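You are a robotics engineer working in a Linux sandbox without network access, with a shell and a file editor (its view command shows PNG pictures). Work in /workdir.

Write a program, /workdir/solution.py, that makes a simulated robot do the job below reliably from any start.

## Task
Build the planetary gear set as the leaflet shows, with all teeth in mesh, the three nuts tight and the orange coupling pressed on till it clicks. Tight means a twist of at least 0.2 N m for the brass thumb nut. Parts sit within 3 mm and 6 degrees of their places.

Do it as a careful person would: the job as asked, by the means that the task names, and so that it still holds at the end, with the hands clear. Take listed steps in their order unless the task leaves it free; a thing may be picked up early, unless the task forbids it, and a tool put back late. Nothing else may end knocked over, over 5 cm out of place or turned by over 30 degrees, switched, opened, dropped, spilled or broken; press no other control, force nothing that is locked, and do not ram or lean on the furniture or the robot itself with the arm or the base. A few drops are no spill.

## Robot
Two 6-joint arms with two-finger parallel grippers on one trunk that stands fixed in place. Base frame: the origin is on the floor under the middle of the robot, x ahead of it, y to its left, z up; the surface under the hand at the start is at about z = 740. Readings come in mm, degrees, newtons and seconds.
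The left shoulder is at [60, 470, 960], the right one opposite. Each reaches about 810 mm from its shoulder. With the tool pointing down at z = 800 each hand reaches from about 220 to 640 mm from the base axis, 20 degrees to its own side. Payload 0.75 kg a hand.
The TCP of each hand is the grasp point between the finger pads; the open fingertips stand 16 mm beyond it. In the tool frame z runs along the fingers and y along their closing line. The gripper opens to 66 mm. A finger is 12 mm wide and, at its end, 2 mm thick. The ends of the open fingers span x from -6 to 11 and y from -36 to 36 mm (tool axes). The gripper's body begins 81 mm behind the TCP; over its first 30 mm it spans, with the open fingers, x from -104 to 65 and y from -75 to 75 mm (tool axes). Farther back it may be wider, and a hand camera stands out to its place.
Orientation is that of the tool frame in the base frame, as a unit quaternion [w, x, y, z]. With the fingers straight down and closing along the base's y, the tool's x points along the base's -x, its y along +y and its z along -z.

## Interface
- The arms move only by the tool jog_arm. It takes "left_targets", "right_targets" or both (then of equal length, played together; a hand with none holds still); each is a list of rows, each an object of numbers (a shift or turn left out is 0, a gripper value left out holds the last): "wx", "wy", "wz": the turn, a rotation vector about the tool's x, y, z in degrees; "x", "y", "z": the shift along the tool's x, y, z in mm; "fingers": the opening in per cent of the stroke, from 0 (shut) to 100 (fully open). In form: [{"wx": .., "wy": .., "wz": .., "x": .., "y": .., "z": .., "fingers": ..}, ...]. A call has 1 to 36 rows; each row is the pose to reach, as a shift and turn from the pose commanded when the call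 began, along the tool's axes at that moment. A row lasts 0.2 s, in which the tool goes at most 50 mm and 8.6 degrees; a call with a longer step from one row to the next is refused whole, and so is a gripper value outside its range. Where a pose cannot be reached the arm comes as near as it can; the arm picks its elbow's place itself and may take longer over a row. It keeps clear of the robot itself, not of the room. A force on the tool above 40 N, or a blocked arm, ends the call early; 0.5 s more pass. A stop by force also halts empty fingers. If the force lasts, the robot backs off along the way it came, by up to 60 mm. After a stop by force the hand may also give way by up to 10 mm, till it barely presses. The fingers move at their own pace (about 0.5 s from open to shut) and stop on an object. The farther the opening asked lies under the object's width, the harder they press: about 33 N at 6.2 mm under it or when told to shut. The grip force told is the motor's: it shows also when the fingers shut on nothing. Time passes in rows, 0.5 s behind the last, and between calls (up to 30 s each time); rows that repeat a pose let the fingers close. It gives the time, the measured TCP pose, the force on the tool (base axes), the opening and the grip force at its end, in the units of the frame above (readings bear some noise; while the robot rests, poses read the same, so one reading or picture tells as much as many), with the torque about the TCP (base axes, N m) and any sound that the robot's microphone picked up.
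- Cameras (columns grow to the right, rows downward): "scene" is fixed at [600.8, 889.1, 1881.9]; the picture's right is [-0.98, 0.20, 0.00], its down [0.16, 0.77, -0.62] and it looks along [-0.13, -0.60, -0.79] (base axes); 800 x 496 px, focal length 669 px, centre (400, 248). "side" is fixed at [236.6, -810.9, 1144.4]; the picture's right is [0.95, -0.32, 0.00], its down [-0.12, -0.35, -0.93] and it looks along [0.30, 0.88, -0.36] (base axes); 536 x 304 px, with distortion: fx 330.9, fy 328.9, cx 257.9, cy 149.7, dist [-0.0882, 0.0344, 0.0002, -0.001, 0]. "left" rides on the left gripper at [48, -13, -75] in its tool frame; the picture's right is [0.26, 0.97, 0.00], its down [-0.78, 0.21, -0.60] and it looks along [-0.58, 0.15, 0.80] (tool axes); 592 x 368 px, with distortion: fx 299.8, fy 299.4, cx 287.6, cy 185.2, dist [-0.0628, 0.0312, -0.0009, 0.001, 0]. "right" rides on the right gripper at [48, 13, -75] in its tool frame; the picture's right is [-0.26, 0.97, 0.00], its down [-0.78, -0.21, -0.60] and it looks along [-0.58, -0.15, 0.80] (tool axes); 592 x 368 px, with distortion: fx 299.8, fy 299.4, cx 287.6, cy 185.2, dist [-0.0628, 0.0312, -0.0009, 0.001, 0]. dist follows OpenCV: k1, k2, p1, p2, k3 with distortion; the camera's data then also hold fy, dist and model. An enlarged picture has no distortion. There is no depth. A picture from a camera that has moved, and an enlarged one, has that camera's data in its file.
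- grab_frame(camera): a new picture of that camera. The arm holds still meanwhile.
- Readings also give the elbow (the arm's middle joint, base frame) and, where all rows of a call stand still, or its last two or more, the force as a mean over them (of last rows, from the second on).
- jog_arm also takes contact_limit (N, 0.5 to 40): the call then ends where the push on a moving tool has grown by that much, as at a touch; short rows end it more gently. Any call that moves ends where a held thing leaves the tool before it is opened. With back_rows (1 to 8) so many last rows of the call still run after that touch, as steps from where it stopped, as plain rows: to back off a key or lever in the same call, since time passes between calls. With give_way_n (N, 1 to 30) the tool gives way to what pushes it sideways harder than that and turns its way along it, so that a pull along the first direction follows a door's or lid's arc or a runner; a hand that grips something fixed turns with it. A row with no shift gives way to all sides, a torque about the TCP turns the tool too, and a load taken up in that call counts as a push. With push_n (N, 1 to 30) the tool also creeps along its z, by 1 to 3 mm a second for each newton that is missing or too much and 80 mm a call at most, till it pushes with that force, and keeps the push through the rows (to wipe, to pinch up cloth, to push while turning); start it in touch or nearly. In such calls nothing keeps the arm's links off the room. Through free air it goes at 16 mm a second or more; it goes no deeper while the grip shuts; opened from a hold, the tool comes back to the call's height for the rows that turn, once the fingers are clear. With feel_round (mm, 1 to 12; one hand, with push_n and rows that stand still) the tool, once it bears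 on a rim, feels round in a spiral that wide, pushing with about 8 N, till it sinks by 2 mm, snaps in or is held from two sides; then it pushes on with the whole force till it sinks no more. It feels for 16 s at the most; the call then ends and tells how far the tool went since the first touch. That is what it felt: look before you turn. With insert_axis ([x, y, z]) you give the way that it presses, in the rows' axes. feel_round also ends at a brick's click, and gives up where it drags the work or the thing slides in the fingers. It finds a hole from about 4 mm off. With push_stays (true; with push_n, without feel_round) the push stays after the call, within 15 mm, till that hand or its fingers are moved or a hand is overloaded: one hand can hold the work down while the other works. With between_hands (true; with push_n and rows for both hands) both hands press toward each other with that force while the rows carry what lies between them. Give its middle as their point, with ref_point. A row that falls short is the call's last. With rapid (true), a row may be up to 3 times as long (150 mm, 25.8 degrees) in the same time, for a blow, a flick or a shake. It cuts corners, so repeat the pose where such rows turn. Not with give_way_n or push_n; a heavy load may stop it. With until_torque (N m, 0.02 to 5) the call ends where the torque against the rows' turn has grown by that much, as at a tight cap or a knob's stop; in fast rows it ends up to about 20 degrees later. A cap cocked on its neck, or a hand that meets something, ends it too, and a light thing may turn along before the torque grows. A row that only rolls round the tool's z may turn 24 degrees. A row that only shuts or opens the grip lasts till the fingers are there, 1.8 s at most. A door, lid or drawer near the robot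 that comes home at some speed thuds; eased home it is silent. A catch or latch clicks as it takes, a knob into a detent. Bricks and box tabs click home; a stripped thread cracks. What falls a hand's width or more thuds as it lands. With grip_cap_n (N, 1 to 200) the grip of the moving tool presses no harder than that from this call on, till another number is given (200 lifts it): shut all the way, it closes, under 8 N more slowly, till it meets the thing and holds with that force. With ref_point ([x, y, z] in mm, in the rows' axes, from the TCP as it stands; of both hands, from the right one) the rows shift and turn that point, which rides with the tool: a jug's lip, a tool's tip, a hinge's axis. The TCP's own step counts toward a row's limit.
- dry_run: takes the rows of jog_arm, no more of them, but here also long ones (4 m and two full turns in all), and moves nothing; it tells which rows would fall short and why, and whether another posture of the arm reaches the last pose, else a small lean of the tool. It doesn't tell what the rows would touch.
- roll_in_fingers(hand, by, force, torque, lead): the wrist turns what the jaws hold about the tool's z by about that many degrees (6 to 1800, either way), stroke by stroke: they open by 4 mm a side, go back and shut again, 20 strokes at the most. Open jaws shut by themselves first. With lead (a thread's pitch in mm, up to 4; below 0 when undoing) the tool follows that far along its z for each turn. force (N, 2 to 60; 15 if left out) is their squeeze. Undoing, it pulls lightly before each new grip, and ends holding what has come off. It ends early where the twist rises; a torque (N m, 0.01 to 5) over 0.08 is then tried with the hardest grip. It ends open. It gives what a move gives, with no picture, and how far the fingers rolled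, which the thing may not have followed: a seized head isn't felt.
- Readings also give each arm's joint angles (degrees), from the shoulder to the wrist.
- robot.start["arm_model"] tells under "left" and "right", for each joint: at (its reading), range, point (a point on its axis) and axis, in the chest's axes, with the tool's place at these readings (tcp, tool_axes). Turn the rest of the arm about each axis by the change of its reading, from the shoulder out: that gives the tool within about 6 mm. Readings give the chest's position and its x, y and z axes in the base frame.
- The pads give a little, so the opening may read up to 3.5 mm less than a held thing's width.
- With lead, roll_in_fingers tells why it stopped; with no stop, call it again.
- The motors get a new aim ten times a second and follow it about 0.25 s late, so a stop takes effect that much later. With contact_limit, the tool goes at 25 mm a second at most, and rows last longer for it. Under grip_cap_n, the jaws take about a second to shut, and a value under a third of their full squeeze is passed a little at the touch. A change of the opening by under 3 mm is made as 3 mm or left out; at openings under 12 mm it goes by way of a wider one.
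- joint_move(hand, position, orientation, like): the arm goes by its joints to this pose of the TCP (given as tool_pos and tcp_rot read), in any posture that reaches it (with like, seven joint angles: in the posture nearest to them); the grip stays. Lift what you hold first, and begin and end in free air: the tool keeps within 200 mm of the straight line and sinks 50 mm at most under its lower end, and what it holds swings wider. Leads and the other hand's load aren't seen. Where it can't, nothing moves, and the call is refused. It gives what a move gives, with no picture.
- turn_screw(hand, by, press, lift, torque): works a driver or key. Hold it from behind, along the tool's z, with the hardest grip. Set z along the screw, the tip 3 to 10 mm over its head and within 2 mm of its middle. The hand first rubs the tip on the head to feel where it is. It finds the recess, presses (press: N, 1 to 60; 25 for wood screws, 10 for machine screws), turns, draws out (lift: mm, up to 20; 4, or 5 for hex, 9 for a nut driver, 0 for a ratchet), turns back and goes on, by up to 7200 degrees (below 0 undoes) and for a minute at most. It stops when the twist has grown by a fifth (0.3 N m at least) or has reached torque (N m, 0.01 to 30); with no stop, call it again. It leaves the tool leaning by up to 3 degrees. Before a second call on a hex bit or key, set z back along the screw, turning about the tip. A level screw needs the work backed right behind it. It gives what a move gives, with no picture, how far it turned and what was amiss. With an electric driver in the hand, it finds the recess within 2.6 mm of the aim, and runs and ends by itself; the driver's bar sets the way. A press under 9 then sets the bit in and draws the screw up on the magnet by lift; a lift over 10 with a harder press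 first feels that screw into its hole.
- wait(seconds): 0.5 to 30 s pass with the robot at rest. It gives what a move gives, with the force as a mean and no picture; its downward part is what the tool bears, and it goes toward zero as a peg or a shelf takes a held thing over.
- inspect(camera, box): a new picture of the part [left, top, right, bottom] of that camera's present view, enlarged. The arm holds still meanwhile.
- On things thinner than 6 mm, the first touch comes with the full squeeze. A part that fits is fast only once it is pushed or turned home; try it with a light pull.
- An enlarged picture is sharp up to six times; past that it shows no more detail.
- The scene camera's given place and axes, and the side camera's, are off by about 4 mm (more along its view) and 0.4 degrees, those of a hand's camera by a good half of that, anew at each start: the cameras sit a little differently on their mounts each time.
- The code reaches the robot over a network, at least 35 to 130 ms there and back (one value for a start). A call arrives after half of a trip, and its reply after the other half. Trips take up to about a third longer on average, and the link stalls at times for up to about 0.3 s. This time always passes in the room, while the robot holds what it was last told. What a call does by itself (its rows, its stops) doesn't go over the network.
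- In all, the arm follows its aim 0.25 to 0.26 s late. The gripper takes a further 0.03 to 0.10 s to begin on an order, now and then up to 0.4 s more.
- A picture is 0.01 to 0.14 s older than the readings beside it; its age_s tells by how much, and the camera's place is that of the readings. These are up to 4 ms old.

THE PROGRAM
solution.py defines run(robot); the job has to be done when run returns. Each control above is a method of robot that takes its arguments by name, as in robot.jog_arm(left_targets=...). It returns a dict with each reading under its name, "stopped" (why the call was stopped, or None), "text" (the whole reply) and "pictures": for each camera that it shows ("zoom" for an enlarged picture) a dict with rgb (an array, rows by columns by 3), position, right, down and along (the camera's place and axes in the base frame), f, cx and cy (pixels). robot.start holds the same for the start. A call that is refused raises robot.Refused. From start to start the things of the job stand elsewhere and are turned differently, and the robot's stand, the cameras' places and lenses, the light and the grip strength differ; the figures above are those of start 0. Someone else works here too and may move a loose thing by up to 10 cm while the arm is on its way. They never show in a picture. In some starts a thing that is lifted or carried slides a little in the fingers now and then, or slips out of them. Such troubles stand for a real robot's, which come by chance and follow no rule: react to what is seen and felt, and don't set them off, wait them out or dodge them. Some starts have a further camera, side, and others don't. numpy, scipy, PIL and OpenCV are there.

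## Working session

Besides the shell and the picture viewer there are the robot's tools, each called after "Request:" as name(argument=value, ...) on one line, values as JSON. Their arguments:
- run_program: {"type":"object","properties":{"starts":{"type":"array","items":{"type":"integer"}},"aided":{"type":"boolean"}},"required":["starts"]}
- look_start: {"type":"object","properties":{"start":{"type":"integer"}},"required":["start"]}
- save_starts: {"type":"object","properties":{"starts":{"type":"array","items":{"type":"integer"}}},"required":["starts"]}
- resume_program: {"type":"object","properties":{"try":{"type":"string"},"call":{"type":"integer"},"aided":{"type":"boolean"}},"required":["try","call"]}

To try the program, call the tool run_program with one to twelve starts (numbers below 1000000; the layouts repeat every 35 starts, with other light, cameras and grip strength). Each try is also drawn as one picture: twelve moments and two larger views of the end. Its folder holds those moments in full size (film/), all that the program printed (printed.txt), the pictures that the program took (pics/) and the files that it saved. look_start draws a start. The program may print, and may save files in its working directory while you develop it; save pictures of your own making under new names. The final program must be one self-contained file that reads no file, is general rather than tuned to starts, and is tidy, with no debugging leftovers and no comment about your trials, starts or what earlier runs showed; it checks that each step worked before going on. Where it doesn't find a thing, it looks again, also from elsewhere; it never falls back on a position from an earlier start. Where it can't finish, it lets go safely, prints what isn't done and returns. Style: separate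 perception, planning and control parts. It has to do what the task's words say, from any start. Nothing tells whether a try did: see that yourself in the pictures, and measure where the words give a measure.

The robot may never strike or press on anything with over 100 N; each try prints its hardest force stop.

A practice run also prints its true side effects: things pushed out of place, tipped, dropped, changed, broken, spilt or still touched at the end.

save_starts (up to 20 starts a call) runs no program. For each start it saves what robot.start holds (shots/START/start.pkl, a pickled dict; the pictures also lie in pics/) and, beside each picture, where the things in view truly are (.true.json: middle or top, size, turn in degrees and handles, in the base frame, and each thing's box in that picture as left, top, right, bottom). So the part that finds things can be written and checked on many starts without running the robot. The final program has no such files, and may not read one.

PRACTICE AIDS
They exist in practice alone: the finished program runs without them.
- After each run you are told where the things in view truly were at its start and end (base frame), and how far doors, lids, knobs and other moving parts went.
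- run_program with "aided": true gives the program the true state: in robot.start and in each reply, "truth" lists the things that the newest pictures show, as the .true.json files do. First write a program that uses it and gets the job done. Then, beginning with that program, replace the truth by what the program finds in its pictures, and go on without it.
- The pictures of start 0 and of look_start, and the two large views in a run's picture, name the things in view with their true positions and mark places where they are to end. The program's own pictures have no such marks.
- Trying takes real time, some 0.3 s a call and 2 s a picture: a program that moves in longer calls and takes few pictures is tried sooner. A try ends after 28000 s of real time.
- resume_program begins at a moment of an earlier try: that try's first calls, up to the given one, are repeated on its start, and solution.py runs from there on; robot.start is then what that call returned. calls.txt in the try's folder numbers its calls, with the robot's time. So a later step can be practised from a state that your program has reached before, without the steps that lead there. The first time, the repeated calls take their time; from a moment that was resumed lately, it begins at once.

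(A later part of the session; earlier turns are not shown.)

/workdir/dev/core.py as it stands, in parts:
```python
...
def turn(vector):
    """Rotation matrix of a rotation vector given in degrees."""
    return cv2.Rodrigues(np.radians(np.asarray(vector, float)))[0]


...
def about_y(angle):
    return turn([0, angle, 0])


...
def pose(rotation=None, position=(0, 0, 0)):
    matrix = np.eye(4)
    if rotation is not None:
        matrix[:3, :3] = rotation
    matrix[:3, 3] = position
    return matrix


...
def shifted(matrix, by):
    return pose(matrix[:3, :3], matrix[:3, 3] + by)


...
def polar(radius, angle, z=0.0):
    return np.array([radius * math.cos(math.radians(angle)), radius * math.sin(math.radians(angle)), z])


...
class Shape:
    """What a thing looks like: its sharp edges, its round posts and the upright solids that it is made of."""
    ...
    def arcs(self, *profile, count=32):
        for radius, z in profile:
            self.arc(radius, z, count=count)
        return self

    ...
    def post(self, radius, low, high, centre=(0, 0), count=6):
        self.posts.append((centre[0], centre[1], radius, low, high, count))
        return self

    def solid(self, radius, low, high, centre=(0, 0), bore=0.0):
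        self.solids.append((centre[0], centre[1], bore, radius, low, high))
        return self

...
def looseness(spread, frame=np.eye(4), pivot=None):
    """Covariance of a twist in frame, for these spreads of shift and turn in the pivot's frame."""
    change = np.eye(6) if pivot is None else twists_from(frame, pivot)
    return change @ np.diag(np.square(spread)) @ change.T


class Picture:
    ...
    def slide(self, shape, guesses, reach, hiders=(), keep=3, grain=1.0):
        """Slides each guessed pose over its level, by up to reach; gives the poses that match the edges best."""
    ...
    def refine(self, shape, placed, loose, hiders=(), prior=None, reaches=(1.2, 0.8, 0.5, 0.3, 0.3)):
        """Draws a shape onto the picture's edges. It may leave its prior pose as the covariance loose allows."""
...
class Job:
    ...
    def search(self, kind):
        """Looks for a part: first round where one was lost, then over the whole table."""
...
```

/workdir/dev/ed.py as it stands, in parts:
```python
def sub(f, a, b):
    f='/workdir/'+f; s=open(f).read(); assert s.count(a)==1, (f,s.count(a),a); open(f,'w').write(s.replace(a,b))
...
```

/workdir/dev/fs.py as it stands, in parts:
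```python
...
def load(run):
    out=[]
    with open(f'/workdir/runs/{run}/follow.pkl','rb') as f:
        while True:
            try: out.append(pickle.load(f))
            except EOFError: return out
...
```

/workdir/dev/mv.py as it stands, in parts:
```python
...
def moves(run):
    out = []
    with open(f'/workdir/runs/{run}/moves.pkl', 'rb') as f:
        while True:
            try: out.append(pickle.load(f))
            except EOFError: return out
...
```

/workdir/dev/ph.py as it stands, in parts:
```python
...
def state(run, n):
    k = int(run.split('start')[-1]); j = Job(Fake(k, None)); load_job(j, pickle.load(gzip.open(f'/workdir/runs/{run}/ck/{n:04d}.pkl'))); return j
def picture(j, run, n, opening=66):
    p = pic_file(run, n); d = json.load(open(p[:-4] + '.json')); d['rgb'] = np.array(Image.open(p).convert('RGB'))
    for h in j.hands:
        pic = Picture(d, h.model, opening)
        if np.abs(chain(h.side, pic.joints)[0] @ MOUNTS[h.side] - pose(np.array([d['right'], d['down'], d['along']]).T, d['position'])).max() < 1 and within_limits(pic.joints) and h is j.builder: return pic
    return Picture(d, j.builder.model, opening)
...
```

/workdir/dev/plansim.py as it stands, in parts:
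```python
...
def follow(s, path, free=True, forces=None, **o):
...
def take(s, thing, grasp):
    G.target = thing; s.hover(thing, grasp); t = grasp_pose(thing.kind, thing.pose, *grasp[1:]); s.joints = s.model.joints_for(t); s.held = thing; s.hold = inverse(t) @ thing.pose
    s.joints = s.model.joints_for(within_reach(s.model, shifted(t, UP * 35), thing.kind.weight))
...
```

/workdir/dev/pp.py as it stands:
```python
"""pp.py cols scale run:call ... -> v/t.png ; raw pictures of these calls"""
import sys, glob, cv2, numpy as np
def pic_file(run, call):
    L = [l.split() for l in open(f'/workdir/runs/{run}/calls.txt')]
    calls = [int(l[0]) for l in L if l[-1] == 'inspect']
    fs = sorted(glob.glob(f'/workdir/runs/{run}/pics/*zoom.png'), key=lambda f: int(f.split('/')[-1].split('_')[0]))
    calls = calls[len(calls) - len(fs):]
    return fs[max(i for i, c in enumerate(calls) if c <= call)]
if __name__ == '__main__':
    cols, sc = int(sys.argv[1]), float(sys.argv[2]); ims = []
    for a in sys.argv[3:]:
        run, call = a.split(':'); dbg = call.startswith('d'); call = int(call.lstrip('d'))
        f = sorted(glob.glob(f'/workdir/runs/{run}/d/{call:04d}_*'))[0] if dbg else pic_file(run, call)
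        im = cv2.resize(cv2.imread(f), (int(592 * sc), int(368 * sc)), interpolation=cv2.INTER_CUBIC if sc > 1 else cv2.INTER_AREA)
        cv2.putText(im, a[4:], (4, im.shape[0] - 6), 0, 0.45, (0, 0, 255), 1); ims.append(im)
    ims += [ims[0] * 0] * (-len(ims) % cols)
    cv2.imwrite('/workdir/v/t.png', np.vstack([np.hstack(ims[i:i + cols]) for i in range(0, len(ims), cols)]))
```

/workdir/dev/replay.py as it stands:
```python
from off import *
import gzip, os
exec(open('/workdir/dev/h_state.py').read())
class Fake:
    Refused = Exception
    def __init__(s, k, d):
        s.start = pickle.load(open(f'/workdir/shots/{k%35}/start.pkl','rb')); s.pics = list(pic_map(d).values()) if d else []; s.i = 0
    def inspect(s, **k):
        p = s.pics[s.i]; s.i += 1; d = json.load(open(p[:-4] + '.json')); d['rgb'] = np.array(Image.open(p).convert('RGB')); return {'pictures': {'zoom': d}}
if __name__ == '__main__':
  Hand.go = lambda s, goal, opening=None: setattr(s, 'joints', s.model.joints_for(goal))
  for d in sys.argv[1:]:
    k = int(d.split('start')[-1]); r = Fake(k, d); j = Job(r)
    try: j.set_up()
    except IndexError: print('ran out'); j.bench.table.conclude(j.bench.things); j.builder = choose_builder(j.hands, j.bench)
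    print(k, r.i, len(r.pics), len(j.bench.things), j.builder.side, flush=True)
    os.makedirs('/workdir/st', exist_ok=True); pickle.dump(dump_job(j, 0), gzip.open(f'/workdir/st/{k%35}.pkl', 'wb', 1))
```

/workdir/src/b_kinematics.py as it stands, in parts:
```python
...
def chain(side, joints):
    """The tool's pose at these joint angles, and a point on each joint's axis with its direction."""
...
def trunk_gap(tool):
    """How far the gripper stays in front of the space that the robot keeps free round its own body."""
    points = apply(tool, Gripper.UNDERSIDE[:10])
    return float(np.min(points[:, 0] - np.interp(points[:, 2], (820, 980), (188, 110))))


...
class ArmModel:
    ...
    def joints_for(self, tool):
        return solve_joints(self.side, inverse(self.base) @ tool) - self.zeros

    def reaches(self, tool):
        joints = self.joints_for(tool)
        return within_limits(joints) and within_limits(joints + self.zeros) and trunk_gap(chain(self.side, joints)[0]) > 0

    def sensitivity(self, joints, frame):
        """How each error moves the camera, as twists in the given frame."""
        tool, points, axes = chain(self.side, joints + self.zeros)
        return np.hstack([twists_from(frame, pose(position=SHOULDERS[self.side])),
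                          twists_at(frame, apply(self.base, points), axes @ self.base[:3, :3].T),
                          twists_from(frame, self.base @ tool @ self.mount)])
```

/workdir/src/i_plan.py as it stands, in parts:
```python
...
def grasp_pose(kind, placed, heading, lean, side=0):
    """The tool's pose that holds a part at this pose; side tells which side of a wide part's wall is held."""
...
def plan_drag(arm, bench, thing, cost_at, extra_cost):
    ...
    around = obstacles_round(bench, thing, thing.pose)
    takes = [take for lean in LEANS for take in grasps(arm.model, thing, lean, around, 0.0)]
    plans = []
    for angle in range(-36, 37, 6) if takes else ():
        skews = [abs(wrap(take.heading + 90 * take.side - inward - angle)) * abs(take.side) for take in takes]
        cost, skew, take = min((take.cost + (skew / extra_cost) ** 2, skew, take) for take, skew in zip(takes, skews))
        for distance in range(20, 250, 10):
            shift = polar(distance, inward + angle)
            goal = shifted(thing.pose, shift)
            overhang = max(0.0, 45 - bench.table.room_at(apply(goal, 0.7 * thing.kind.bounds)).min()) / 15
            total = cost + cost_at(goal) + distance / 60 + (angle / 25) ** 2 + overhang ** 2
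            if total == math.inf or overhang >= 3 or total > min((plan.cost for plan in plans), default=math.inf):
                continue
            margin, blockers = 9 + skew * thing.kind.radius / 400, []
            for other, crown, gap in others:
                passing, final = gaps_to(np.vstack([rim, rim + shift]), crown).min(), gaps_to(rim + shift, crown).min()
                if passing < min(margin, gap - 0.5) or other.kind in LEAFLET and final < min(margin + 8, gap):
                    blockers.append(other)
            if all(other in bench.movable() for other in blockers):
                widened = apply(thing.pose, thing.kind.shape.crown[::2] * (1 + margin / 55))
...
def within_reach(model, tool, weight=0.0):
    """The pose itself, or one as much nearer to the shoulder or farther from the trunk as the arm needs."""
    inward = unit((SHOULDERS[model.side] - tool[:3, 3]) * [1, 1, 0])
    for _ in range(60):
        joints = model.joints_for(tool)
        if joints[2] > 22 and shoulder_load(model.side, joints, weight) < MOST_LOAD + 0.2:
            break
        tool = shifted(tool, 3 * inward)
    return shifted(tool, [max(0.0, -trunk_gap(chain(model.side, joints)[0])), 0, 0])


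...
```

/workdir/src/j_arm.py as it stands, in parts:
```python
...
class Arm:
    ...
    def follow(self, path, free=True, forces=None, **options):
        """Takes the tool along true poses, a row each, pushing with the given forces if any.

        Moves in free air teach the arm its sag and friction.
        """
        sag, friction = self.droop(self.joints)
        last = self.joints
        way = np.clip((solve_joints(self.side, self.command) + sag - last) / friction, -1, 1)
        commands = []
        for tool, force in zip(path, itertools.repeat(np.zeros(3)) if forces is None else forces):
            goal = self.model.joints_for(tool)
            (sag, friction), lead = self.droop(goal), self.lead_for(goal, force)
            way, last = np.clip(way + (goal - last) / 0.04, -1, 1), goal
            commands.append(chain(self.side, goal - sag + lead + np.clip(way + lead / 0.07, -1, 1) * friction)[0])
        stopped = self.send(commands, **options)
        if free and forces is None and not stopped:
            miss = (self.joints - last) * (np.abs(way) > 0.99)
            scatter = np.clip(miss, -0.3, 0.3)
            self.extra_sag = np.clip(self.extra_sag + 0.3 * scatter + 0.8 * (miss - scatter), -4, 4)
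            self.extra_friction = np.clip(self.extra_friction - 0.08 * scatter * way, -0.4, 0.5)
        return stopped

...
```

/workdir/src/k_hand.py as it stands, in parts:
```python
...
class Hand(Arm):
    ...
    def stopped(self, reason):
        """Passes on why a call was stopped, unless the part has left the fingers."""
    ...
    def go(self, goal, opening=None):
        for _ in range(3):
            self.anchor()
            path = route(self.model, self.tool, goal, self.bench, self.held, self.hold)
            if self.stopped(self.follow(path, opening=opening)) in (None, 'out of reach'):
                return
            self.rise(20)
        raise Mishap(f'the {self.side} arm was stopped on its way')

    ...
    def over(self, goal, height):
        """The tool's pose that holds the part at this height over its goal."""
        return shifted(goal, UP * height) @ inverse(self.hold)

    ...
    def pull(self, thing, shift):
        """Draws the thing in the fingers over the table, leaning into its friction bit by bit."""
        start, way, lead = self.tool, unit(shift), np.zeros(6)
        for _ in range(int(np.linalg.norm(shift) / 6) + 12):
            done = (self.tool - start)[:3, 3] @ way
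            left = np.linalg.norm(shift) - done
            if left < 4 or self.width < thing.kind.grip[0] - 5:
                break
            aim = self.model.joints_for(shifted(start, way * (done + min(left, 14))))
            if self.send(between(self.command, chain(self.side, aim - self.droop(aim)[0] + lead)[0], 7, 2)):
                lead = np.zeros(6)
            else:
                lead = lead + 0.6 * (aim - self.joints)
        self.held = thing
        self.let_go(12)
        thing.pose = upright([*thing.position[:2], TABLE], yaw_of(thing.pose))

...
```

```bash
cd /workdir; cat dev/ed.py dev/ph.py; cat dev/build.sh; wc -l dev/h_main.py dev/h_state.py; cat dev/h_main.py
```

```text
def sub(f, a, b):
    f='/workdir/'+f; s=open(f).read(); assert s.count(a)==1, (f,s.count(a),a); open(f,'w').write(s.replace(a,b))
def cut(f, a, b, new):
    f='/workdir/'+f; s=open(f).read(); i=s.index(a); j=s.index(b,i+1) if b else len(s); open(f,'w').write(s[:i]+new+s[j:])
from replay import *
from pp import pic_file
import glob, re
def state(run, n):
    k = int(run.split('start')[-1]); j = Job(Fake(k, None)); load_job(j, pickle.load(gzip.open(f'/workdir/runs/{run}/ck/{n:04d}.pkl'))); return j
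def picture(j, run, n, opening=66):
    p = pic_file(run, n); d = json.load(open(p[:-4] + '.json')); d['rgb'] = np.array(Image.open(p).convert('RGB'))
    for h in j.hands:
        pic = Picture(d, h.model, opening)
        if np.abs(chain(h.side, pic.joints)[0] @ MOUNTS[h.side] - pose(np.array([d['right'], d['down'], d['along']]).T, d['position'])).max() < 1 and within_limits(pic.joints) and h is j.builder: return pic
    return Picture(d, j.builder.model, opening)
def top_view(pic, placed, z, R, px=300):
    g = np.linspace(-R, R, px); P = np.stack([*np.meshgrid(g, -g), np.full((px, px), z)], -1)
    return cv2.remap(pic.rgb, pic.pixels(apply(placed, P)).astype(np.float32), None, cv2.INTER_CUBIC)[:, :, ::-1].copy()
def fold(pic, placed, count, plain, radii, height, hiders=(), tol=0.05):
    angles = np.arange(24 * count) * 15 / count
    points = apply(placed, [[polar(radius, angle, height) for angle in angles] for radius in (plain, *radii)])
    pixels = pic.pixels(points)
    seen = (pic.in_sight(points.reshape(-1, 3), hiders).reshape(points.shape[:2]) & pic.inside(pixels)).all(0)
    tones = cv2.remap(pic.tone, pixels.astype(np.float32), None, cv2.INTER_LINEAR)
    alike = np.exp(-np.square((tones[1:] - tones[0]) / tol).mean(2)).mean(0)
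    return (alike * seen).reshape(count, 24).sum(0) / np.maximum(seen.reshape(count, 24).sum(0), 1), seen.mean()
def peak(f):
    s = f + 0.7 * (np.roll(f, 1) + np.roll(f, -1)) + 0.3 * (np.roll(f, 2) + np.roll(f, -2)); k = s.argmax()
    w = np.maximum(s - (s.max() + np.median(s)) / 2, 0) * (np.abs(wrap(np.arange(24) - k, 24)) < 5)
    return (k + w @ wrap(np.arange(24) - k, 24) / w.sum()) / 24, (s.max() - s[np.abs(wrap(np.arange(24) - k, 24)) >= 5].max()) / 3
def after_mount(run, name):
    L = open(f'/workdir/runs/{run}/log.txt').read().split('\n'); cks = [int(f[-8:-4]) for f in glob.glob(f'/workdir/runs/{run}/ck/*')]; out = []; on = False
    for l in L:
        if 'MOUNT' in l: on = name in l.split('(')[0]
        if on and ' seated' in l and int(l.split()[0]) in cks: out.append(int(l.split()[0]))
    return out
if __name__ == '__main__':
    ims = []
    for s in range(47, 59):
        run = f'040_start{s}'
        for n in after_mount(run, 'planet gear'):
            j = state(run, n); ps = j.bench.mounted(PLANET)
            if not ps: continue
            pic = picture(j, run, n); hid = j.bench.hiders(near=ps[0].position)
            t = min(ps, key=lambda t: np.linalg.norm(pic.pixels(t.position) - pic.size / 2))
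            fit = j.bench.see_mounted(pic, t, t.pose)
            f, seen = fold(pic, fit.pose, 15, 11, (13.4, 14.4, 15.4), 15.2, j.bench.hiders(t, near=t.position)); ph, clear = peak(f)
            print(s, n, '%.1f px/mm seen %.2f phase %.1f clear %.2f' % (pic.scale(t.position), seen, ph * 24, clear), (f * 9).round().astype(int))
            im = top_view(pic, fit.pose @ pose(about_z(ph * 24)), 15.2, 20, 200)
            for k in range(15): cv2.circle(im, tuple((np.array([99.5, 99.5]) + polar(90, -24 * k)[:2]).round().astype(int)), 1, (255, 0, 255), -1)
            ims.append(im)
    tile(ims[:28], 7, '/workdir/v/t.png')
#!/bin/bash
cd /workdir; cat src/*.py > dev/core.py; cat dev/core.py dev/tools.py > dev/lib.py
if [ -n "$1" ]; then (cat dev/lib.py dev/h_common.py; for f in "$@"; do cat dev/$f; done) > solution.py; else cp dev/core.py solution.py; fi
python -m py_compile solution.py && python dev/lint.py solution.py
  89 dev/h_main.py
  25 dev/h_state.py
 114 total
import gzip, traceback
np.set_printoptions(linewidth=200, suppress=True, precision=1)
class G: t0 = time.time(); over = False; mishaps = 0; robot = None; job = None; fits = []; pics = 0
def log(*a):
    with open('log.txt', 'a') as f: print('%4d %6.1f' % (G.robot.n, G.robot.t), *a, file=f)
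def snap(tag, pic, *items):
    im = None
    for (shape, placed, hid), col in zip(items, ((255, 0, 255), (0, 255, 255), (255, 255, 0))): im = draw(pic, shape, placed, im, col, hid)
    im = pic.rgb[:, :, ::-1].copy() if im is None else im
    cv2.putText(im, f'{G.robot.n} {tag}', (4, 14), 0, 0.5, (0, 0, 255), 1); os.makedirs('d', exist_ok=True); cv2.imwrite(f'd/{G.robot.n:04d}_{tag.split()[0]}.jpg', im)
def after(owner, name, fn):
    orig = owner[name] if isinstance(owner, dict) else getattr(owner, name)
    def g(*a, **k):
        t0 = time.time(); r = orig(*a, **k); G.dt = time.time() - t0
        fn(r, *a, **k); return r
    owner.__setitem__(name, g) if isinstance(owner, dict) else setattr(owner, name, g)
def before(owner, name, fn):
    orig = getattr(owner, name)
    def g(*a, **k):
        fn(*a, **k); return orig(*a, **k)
    setattr(owner, name, g)
class Rec2(Rec):
    t = 0.0
    def __getattr__(s, k):
        if k.startswith('__') or k == 'r': raise AttributeError(k)
        f = getattr(s.r, k)
        def g(**kw):
            if time.time() - G.t0 > LIMIT and not G.over: G.over = True; log('!! TIME LIMIT'); raise Unfinished('time limit')
            s.n += 1; r = f(**kw); s.t = r.get('t', s.t)
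            if r.get('stopped') and 'torque grew' not in r['stopped']: log('!! STOP', r['stopped'][:110])
            if r.get('heard'): log('!! heard', r['heard'])
            if k != 'inspect':
                with open('texts.txt', 'a') as ft: print(s.n, repr(r['text']), file=ft)
                with open('moves.pkl', 'ab') as fm: pickle.dump((s.n, k, kw, {a: b for a, b in r.items() if a not in ('pictures', 'text')}), fm)
            return r
        return g
def xy(p): return '(%.0f %.0f)' % (p[0], p[1])
def show_move(m): return m and '%s %s %s cost %.1f head %.0f lean %d -> %s' % (m.arm.side, m.thing.kind.name, xy(m.thing.position), m.cost, m.grasp.heading, m.grasp.lean, xy(m.goal[:3, 3]))
def on_identify(r, bench, wide, close, patch, kinds):
    best = sorted(G.fits, key=lambda x: -x[1].score)[:3]; G.fits = []
    hue = np.median(close.sample(close.hue, apply(r.pose, r.kind.shape.faces)), axis=0).astype(float).round(2).tolist() if r else ''
    log('identify', xy(patch.spot), 'a%.0f r%.0f' % (patch.area, patch.radius), r and r.kind.name, hue, '|', *['%s %.2f n%d' % (k.name, f.score, f.count) for k, f in best], '%.1fs' % G.dt)
    snap('id ' + (r.kind.name if r else ''), close, *([(r.kind.shape, r.pose, ())] if r else []))
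def checkpoint(j, *a):
    os.makedirs('ck', exist_ok=True); pickle.dump(dump_job(j, G.robot.n), gzip.open(f'ck/{G.robot.n:04d}.pkl', 'wb', 1))
    if G.mishaps > MOST: raise Unfinished('too many mishaps')
    if STOP and (STOP == 'setup' or a and a[0].name == STOP): raise Unfinished('stop asked')
def instrument():
    g = instrument.__globals__
    after(Bench, 'fit_standing', lambda r, s, p, kind, *a: G.fits.append((kind, r)))
    after(g, 'identify', on_identify)
    after(g, 'fit_housing', lambda r, p, *a: log('housing fit %.2f n%d' % (r.score, r.count), xy(r.pose[:3, 3]), '%.0f' % yaw_of(r.pose)))
    after(Hand, 'scan', lambda r, s: log('scanned', s.side, xy(s.tool[:3, 3]), 'missing', len(s.bench.missing())))
    after(Bench, 'see_loose', lambda r, s, p, t: (G.fits.clear(), log(' loose %.2f' % r.score, pose_twist(inverse(t.pose) @ r.pose)), snap('loose %.2f' % r.score, p, (t.kind.shape, r.pose, ()))))
    after(Bench, 'see_held', lambda r, s, p, t, hold: (log(' held %.2f n%d' % (r.score, r.count), pose_twist(inverse(p.tool @ hold) @ r.pose)), snap('held %.2f' % r.score, p, (t.kind.shape, r.pose, ()))))
    after(Bench, 'see_mounted', lambda r, s, p, t, e: (log(' seated %.2f n%d' % (r.score, r.count), pose_twist(inverse(e) @ r.pose)), snap('seated %.2f' % r.score, p, (t.kind.shape, r.pose, s.hiders(t, near=t.position)))))
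    after(Bench, 'see_carrier', lambda r, s, p: setattr(G, 'carrier', 'carrier %.2f %.1f' % (r.score, yaw_of(inverse(s.housing.pose) @ r.pose))))
    after(Bench, 'see_assembly', lambda r, s, p, learn=False: (setattr(G, 'asm', 'asm %.2f n%d %s' % (r.score, r.count, (r.pose - s.calibration.housing)[:3, 3])), setattr(G, 'pic', p), learn and log(' ', G.asm, getattr(G, 'carrier', ''))))
    after(Builder, 'see_goal', lambda r, s, goal: (log(' align', s.offset(r), G.asm, getattr(G, 'carrier', '')), snap('align', G.pic, *[(x.kind.shape, x.pose, s.bench.hiders(x, near=x.position)) for x in [s.bench.housing] + s.bench.mounted(CARRIER) + [s.held]])))
    after(Hand, 'sink', lambda r, s, goal, h, *a: log(' sink %.1f' % h, s.offset(goal), 'F', s.force))
    after(Builder, 'work_in', lambda r, s, goal, w, f: log(' ! work', w, f, s.offset(goal), 'F', s.force))
    after(Builder, 'roll', lambda r, s, a, step, o, **k: step < 20 and log(' roll %.0f' % a, 'Tz', s.reply[s.side + '_torque'][2], 'w', s.width, bool(r)))
    after(Hand, 'close_on', lambda r, s, t, g: log(' gripped w', s.width, 'F', s.reply[s.side + '_grip_force'], 'err', (s.tool - grasp_pose(t.kind, t.pose, *g[1:]))[:3, 3]))
    def on_follow(r, s, path, free=True, forces=None, **o):
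        e = (s.tool - path[-1])[:3, 3]; q = s.model.joints_for(path[-1])
        with open('follow.pkl', 'ab') as f: pickle.dump(dict(n=G.robot.n, side=s.side, free=free, forces=forces is not None, goal=q, got=s.joints, cmd=solve_joints(s.side, s.command), tracked=s.tracked, sag=s.extra_sag, fr=s.extra_friction, held=s.held and s.held.kind.name, err=e, rows=len(path), stopped=r), f)
        if np.linalg.norm(e) > 4 and free and forces is None: log(' ~off', s.side[0], e, (s.joints - q).round(2).tolist(), 'sag', s.extra_sag.round(1).tolist(), s.tracked)
    after(Arm, 'follow', on_follow)
    before(Builder, 'mount', lambda s, m: log('MOUNT', show_move(m)))
    before(Hand, 'carry', lambda s, m: log('CARRY', show_move(m)))
    before(Job, 'drag', lambda s, p: log('DRAG', show_move(p), 'side', p.grasp.side))
    after(g, 'first_step', lambda r, a, b, bench, p, *d: p and p.blockers and log('BLOCKED', p.action, show_move(p), [b.kind.name for b in p.blockers], bool(r)))
    before(Hand, 'rake', lambda s, m: log('RAKE', show_move(m))); before(Job, 'check_housing', lambda s: log('CHECK housing')); before(Job, 'find_housing_again', lambda s, h: log('REFIND housing'))
    after(Hand, 'pull', lambda r, s, t, shift: log(' pulled', shift, xy(t.position)))
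    after(Builder, 'check_mesh', lambda r, s: log('MESH', r, [round(float(wrap(yaw_of(t.pose) - s.bench.meshing_yaw(PLANET), 24)), 1) for t in s.bench.things if t.kind is PLANET], G.carrier))
    before(Job, 'search', lambda s, k: log('SEARCH', k.name))
    Mishap.__init__ = lambda s, m: (log('!! MISHAP', m), setattr(G, 'mishaps', G.mishaps + 1), None)[2]
    before(Job, 'advance', checkpoint); before(Job, 'bring_housing', checkpoint)
    after(Job, 'set_up', lambda r, s: (log('SETUP', s.builder.side, 'missing', [k.name for k in s.bench.missing()], len(s.bench.things)), cv2.imwrite('map.png', map_image(s.bench))))
    def started(r, s, robot):
        G.job = s
        if RESUME: st = min((pickle.load(gzip.open(f)) for f in RESUME), key=lambda st: abs(st['t'] - robot.start['t'])); load_job(s, st); robot.n = st['n']; robot.t = st['t']
    after(Job, '__init__', started)
core_run = run
def run(robot):
    G.t0 = time.time(); G.robot = Rec2(robot); instrument()
    try: core_run(G.robot)
    except Exception: log(traceback.format_exc()); print('crash')
    log('END real %.0f cpu %.0f' % (time.time() - G.t0, time.process_time()))
```

```bash
cd /workdir; python - <<'E'
import pickle,glob,re,collections
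import numpy as np
C=collections.Counter()
for d in sorted(glob.glob('runs/04[67]_*')):
    T={}
    for l in open(d+'/texts.txt'):
        n,t=l.split(' ',1); T[int(n)]=t
    f=open(d+'/moves.pkl','rb'); prev=None
    while True:
        try: n,k,kw,r=pickle.load(f)
        except EOFError: break
        m=re.search(r'(left|right) hand out of reach[^\\]*',T[n])
        if m and k=='jog_arm':
            rows=len(kw.get('left_targets') or kw.get('right_targets'))
            if d.endswith(('73',)) and n>683: continue
            print(d[5:],n,rows,'dt %.1f'%(r['t']-prev['t']),m.group(0).split('can: ')[1][:150], [k for k in r if 'reach' in k or 'short' in k])
        prev=r
E
```

```text
046_start63 831 34 dt 2.2 row 8 (row 8: joint 6 at its end (1 is at the shoulder); short by 4.0 mm and 7.0 degrees) ['right hand out of reach, approached as far as the arm can']
046_start63 837 34 dt 3.8 row 16 (row 16: joint 6 at its end (1 is at the shoulder); short by 1.0 mm and 4.0 degrees) ['right hand out of reach, approached as far as the arm can']
046_start65 760 34 dt 1.6 row 5 (row 5: joint 6 at its end (1 is at the shoulder); short by 1.0 mm and 5.0 degrees) ['left hand out of reach, approached as far as the arm can']
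046_start65 903 34 dt 2.2 row 8 (row 8: joint 6 at its end (1 is at the shoulder); short by 2.0 mm and 5.0 degrees) ['left hand out of reach, approached as far as the arm can']
046_start65 909 34 dt 3.6 row 15 (row 15: joint 6 at its end (1 is at the shoulder); short by 1.0 mm and 4.0 degrees) ['left hand out of reach, approached as far as the arm can']
046_start65 915 36 dt 2.4 row 8 (row 8: joint 6 at its end (1 is at the shoulder); short by 3.0 mm and 5.0 degrees) ['left hand out of reach, approached as far as the arm can']
046_start65 916 34 dt 1.1 row 2 (row 2: joint 6 at its end (1 is at the shoulder); short by 1.0 mm and 4.0 degrees) ['left hand out of reach, approached as far as the arm can']
046_start65 923 34 dt 3.8 row 16 (row 16: joint 6 at its end (1 is at the shoulder); short by 2.0 mm and 6.0 degrees) ['left hand out of reach, approached as far as the arm can']
046_start65 930 26 dt 1.4 row 4 (row 4: joint 6 at its end (1 is at the shoulder); short by 2.0 mm and 6.0 degrees) ['left hand out of reach, approached as far as the arm can']
047_start102 344 3 dt 0.8 row 1 (row 1: the arm can't take that pose from this posture; short by 4.0 mm and 0.0 degrees) ['left hand out of reach, approached as far as the arm can']
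047_start102 346 11 dt 2.0 row 7 (row 7: joint 4, 6 at its end (1 is at the shoulder); short by 6.0 mm and 3.0 degrees) ['left hand out of reach, approached as far as the arm can']
047_start102 351 3 dt 1.0 row 2 (row 2: joint 4, 6 at its end (1 is at the shoulder); short by 10.0 mm and 3.0 degrees) ['left hand out of reach, approached as far as the arm can']
047_start102 353 9 dt 0.8 row 1 (row 1: joint 4, 6 at its end (1 is at the shoulder); short by 21.0 mm and 4.0 degrees) ['left hand out of reach, approached as far as the arm can']
047_start73 681 36 dt 2.2 row 7 (row 7: the arm can't take that pose from this posture; short by 16.0 mm and 2.0 degrees) ['right hand out of reach, approached as far as the arm can']
```

```bash
cd /workdir/dev; cp -r ../src /tmp/src_047; python - <<'E'
from ed import *
sub('src/b_kinematics.py', '''    def sensitivity(self''', '''    def bent(self, tool, least):
        """The pose itself, or one tipped down till the wrist is bent this far: a straight wrist would have to flip over."""
        for _ in range(60):
            joints = self.joints_for(tool)
            if joints[4] + min(0.0, self.zeros[4]) > least and abs(joints[3]) < 135:
                break
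            tool = pose(turn(polar(1, joints[0] + 90)) @ tool[:3, :3], tool[:3, 3])
        return tool

    def sensitivity(self''')
sub('src/i_plan.py', '''    """The pose itself, or one as much nearer to the shoulder or farther from the trunk as the arm needs."""''',
 '''    """The pose itself, or one as much nearer to the shoulder, farther from the trunk or tipped down as the arm needs."""''')
sub('src/i_plan.py', '''    return shifted(tool, [max(0.0, -trunk_gap(chain(model.side, joints)[0])), 0, 0])''',
 '''    return model.bent(shifted(tool, [max(0.0, -trunk_gap(chain(model.side, joints)[0])), 0, 0]), 11)''')
sub('src/j_arm.py', '''            if re.search(rf'out of reach[^(]* {len(rows)} \\(', self.reply['text']):''', '''            if 'out of reach' in self.reply['text']:''')
sub('src/j_arm.py', '''            goal = self.model.joints_for(tool)
''', '''            goal = self.model.joints_for(self.model.bent(tool, 6))
''')
sub('src/j_arm.py', '''        if free and forces is None and not stopped:''', '''        if free and forces is None and not stopped and np.abs(self.joints - last).max() < 5:''')
sub('src/k_hand.py', '''            if self.stopped(self.follow(path, opening=opening)) in (None, 'out of reach'):
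                return''', '''            stopped = self.stopped(self.follow(path, opening=opening))
            if not stopped or stopped == 'out of reach' and np.linalg.norm((self.tool - goal)[:3, 3]) < 25:
                return''')
sub('src/k_hand.py', '''            aim = self.model.joints_for(shifted(start, way * (done + min(left, 14))))''',
 '''            aim = self.model.joints_for(self.model.bent(shifted(start, way * (done + min(left, 14))), 6))''')
sub('src/i_plan.py', '''            goal = shifted(thing.pose, shift)
            overhang''', '''            goal = shifted(thing.pose, shift)
            if not arm.model.reaches(grasp_pose(thing.kind, goal, *take[1:])):
                break
            overhang''')
E
cd ..; dev/build.sh; cat dev/plansim.py | head -60; python dev/pp.py 2 1.2 047_start94:773 047_start94:826
```

```text
from replay import *
import time
notes = []
def follow(s, path, free=True, forces=None, **o):
    w = s.held.kind.weight if s.held else 0; bad = set(); last = s.joints
    for t in path:
        q = s.model.joints_for(t)
        if not s.model.reaches(t): bad.add('lim%d' % np.argmax((q < JOINT_LOW) | (q > JOINT_HIGH)))
        if shoulder_load(s.side, q, w) > 11.6: bad.add('load')
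        if np.abs(q - last).max() > 14: bad.add('jump%d' % np.abs(q - last).argmax())
        last = q
        pts = np.vstack([s.bench.obstacles(s.held, G.target), s.bench.table.clutter])
        if G.check and Gripper(66 if not s.held else s.held.kind.grip[0]).clearance(t, pts) < 2: bad.add('close')
        if s.held and len(s.bench.table.clutter):
            B = apply(t @ s.hold, s.held.kind.bounds); c = s.bench.table.clutter
            if np.any((np.linalg.norm(B[:, None, :2] - c[:, :2], axis=2) < 8)): bad.add('clutter')
    s.joints = last; G.rows += len(path)
    if bad: notes.append('!' + ','.join(bad))
class G: target = None; check = True; rows = 0
Arm.follow = follow; Arm.anchor = lambda s: None; Arm.look = lambda s, *a: None; Hand.stopped = lambda s, r: r
def take(s, thing, grasp):
    G.target = thing; s.hover(thing, grasp); t = grasp_pose(thing.kind, thing.pose, *grasp[1:]); s.joints = s.model.joints_for(t); s.held = thing; s.hold = inverse(t) @ thing.pose
    s.joints = s.model.joints_for(within_reach(s.model, shifted(t, UP * 35), thing.kind.weight))
def put(s, goal, h):
    s.travel(s.over(goal, h)); t = s.held; t.pose = goal; s.joints = s.model.joints_for(within_reach(s.model, s.over(goal, 70))); s.held = None; return t
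def nm(t): return t.kind.name.split()[0][:4] if t.kind in (RING, SUN, LARGE_BEARING, SMALL_BEARING) else t.kind.name.split()[-1][:4]
def carry(s, m):
    notes.append('%s:carry-%s(%.0f>%.0f c%.1f l%d)' % (s.side[0], nm(m.thing), reach_of(s.side, m.thing.position), reach_of(s.side, m.goal[:3, 3]), m.cost, m.grasp.lean)); take(s, m.thing, m.grasp); put(s, m.goal, 25)
def mount(s, m):
    if m.cost > 2.5 or s is not G.job.builder: notes.append('%s:%s(%.0f c%.1f l%d)' % (s.side[0], nm(m.thing), reach_of(s.side, m.thing.position), m.cost, m.grasp.lean))
    take(s, m.thing, m.grasp); s.bench.set_mounted(put(s, m.goal, m.thing.kind.catches[0] + 7))
Hand.carry = carry; Builder.mount = mount
odrag = Job.drag
def drag(j, p):
    notes.append('%s:DRAG-%s(%.0f>%.0f c%.1f l%d)' % (p.arm.side[0], nm(p.thing), reach_of(p.arm.side, p.thing.position), reach_of(p.arm.side, p.goal[:3, 3]), p.cost, p.grasp.lean))
    G.target = p.thing; p.arm.hover(p.thing, p.grasp)
    if p.thing is j.bench.housing: j.bench.place_housing(p.goal)
    else: p.thing.pose = p.goal
def rake(s, m):
    notes.append('%s:RAKE(c%.1f l%d)' % (s.side[0], m.cost, m.grasp.lean)); m.thing.pose = shifted(m.thing.pose, polar(-40, m.grasp.heading))
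Hand.rake = rake; Job.drag = drag; Builder.check_mesh = lambda s: True
if __name__ == '__main__':
  for k in map(int, sys.argv[1:]):
    j = G.job = Job(Fake(k, None)); load_job(j, pickle.load(gzip.open(f'/workdir/st/{k}.pkl'))); notes.clear(); t0 = time.time(); G.rows = 0
    old, j.bench.things = j.bench.things, [t for t in j.bench.things if t.mounted]
    for t in old: t.mounted or j.bench.add(t)
    Job.search = lambda s, kind: s.bench.things.append(Thing(kind, upright([400, 600, TABLE])))
    j.bench.table.conclude(j.bench.things); j.builder = choose_builder(j.hands, j.bench); im = map_image(j.bench, 2)
    try: j.build(); end = 'OK'
    except Unfinished as e: end = 'FAIL ' + str(e)
    pickle.dump(dump_job(j, 0), gzip.open(f'/tmp/end{k}.pkl', 'wb', 1)); cv2.imwrite(f'/workdir/v/p{k}.png', np.hstack([im, map_image(j.bench, 2)]))
    print(k, j.builder.side, end, '%.0fs' % (time.time() - t0), G.rows, ' '.join(notes), flush=True)
```

View /workdir/v/t.png

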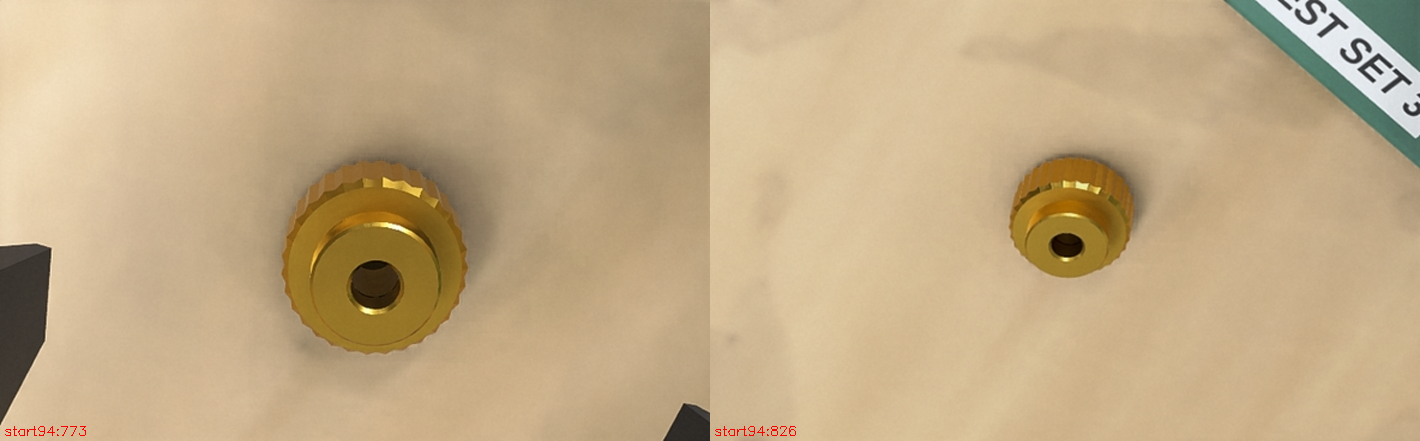

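```bash
cd /workdir/dev; cat > t_nut.py <<'E'
from ph import *
run='047_start94'; j=state(run,771)
pics=[picture(j,run,n) for n in (773,779,784,826)]
res=[]
for r in (7.6,7.9,8.2,8.5):
  for h in (3.5,4,4.5,5,5.5):
    for b in (3.3,3.8):
      sh=Shape().arcs((r,0),(b,0),(12,h),count=32).post(12.9,h+1.5,13,count=4).solid(12.9,h+1,14,bore=3.3).solid(12,h,15,bore=3.3).solid(r,0,h,bore=3.3)
      sc=[]
      for p in pics:
        g=pose(about_y(180),[364,43,755]); st=p.slide(sh,[g],15,keep=2)
        f=max((p.refine(sh,s,looseness((5,5,.5,.5,.5,5)),reaches=(2,1.2,.8,.5,.3,.3)) for s in st),key=merit_of); sc.append(f.score)
      res.append((np.mean(sc),r,h,b,np.round(sc,2),f.pose[:3,3].round(1)))
for x in sorted(res,key=lambda x:-x[0])[:6]: print(x)
E
ls ../runs/047_start94/ck | tail -12 | tr '\n' ' '; OMP_NUM_THREADS=1 python t_nut.py
```

```text
0627.pkl 0693.pkl 0758.pkl 0771.pkl 0777.pkl 0782.pkl 0787.pkl 0792.pkl 0800.pkl 0805.pkl 0810.pkl 0826.pkl (np.float64(0.6648439289150069), 8.5, 5, 3.8, array([0.67, 0.67, 0.67, 0.65]), array([364.9,  40.6, 755. ]))
(np.float64(0.643619426633488), 8.5, 5.5, 3.8, array([0.66, 0.66, 0.65, 0.61]), array([365. ,  40.5, 754.9]))
(np.float64(0.6402809302830654), 8.5, 4.5, 3.3, array([0.66, 0.59, 0.64, 0.66]), array([364.7,  41.1, 755. ]))
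(np.float64(0.6138626766524636), 8.5, 4.5, 3.8, array([0.62, 0.63, 0.64, 0.57]), array([364.9,  40.6, 755. ]))
(np.float64(0.6056758100414891), 8.5, 4, 3.3, array([0.6 , 0.56, 0.6 , 0.66]), array([364.6,  41.3, 755.1]))
(np.float64(0.6030310828945984), 8.2, 5, 3.8, array([0.6 , 0.59, 0.6 , 0.61]), array([364.8,  40.6, 755.1]))
```

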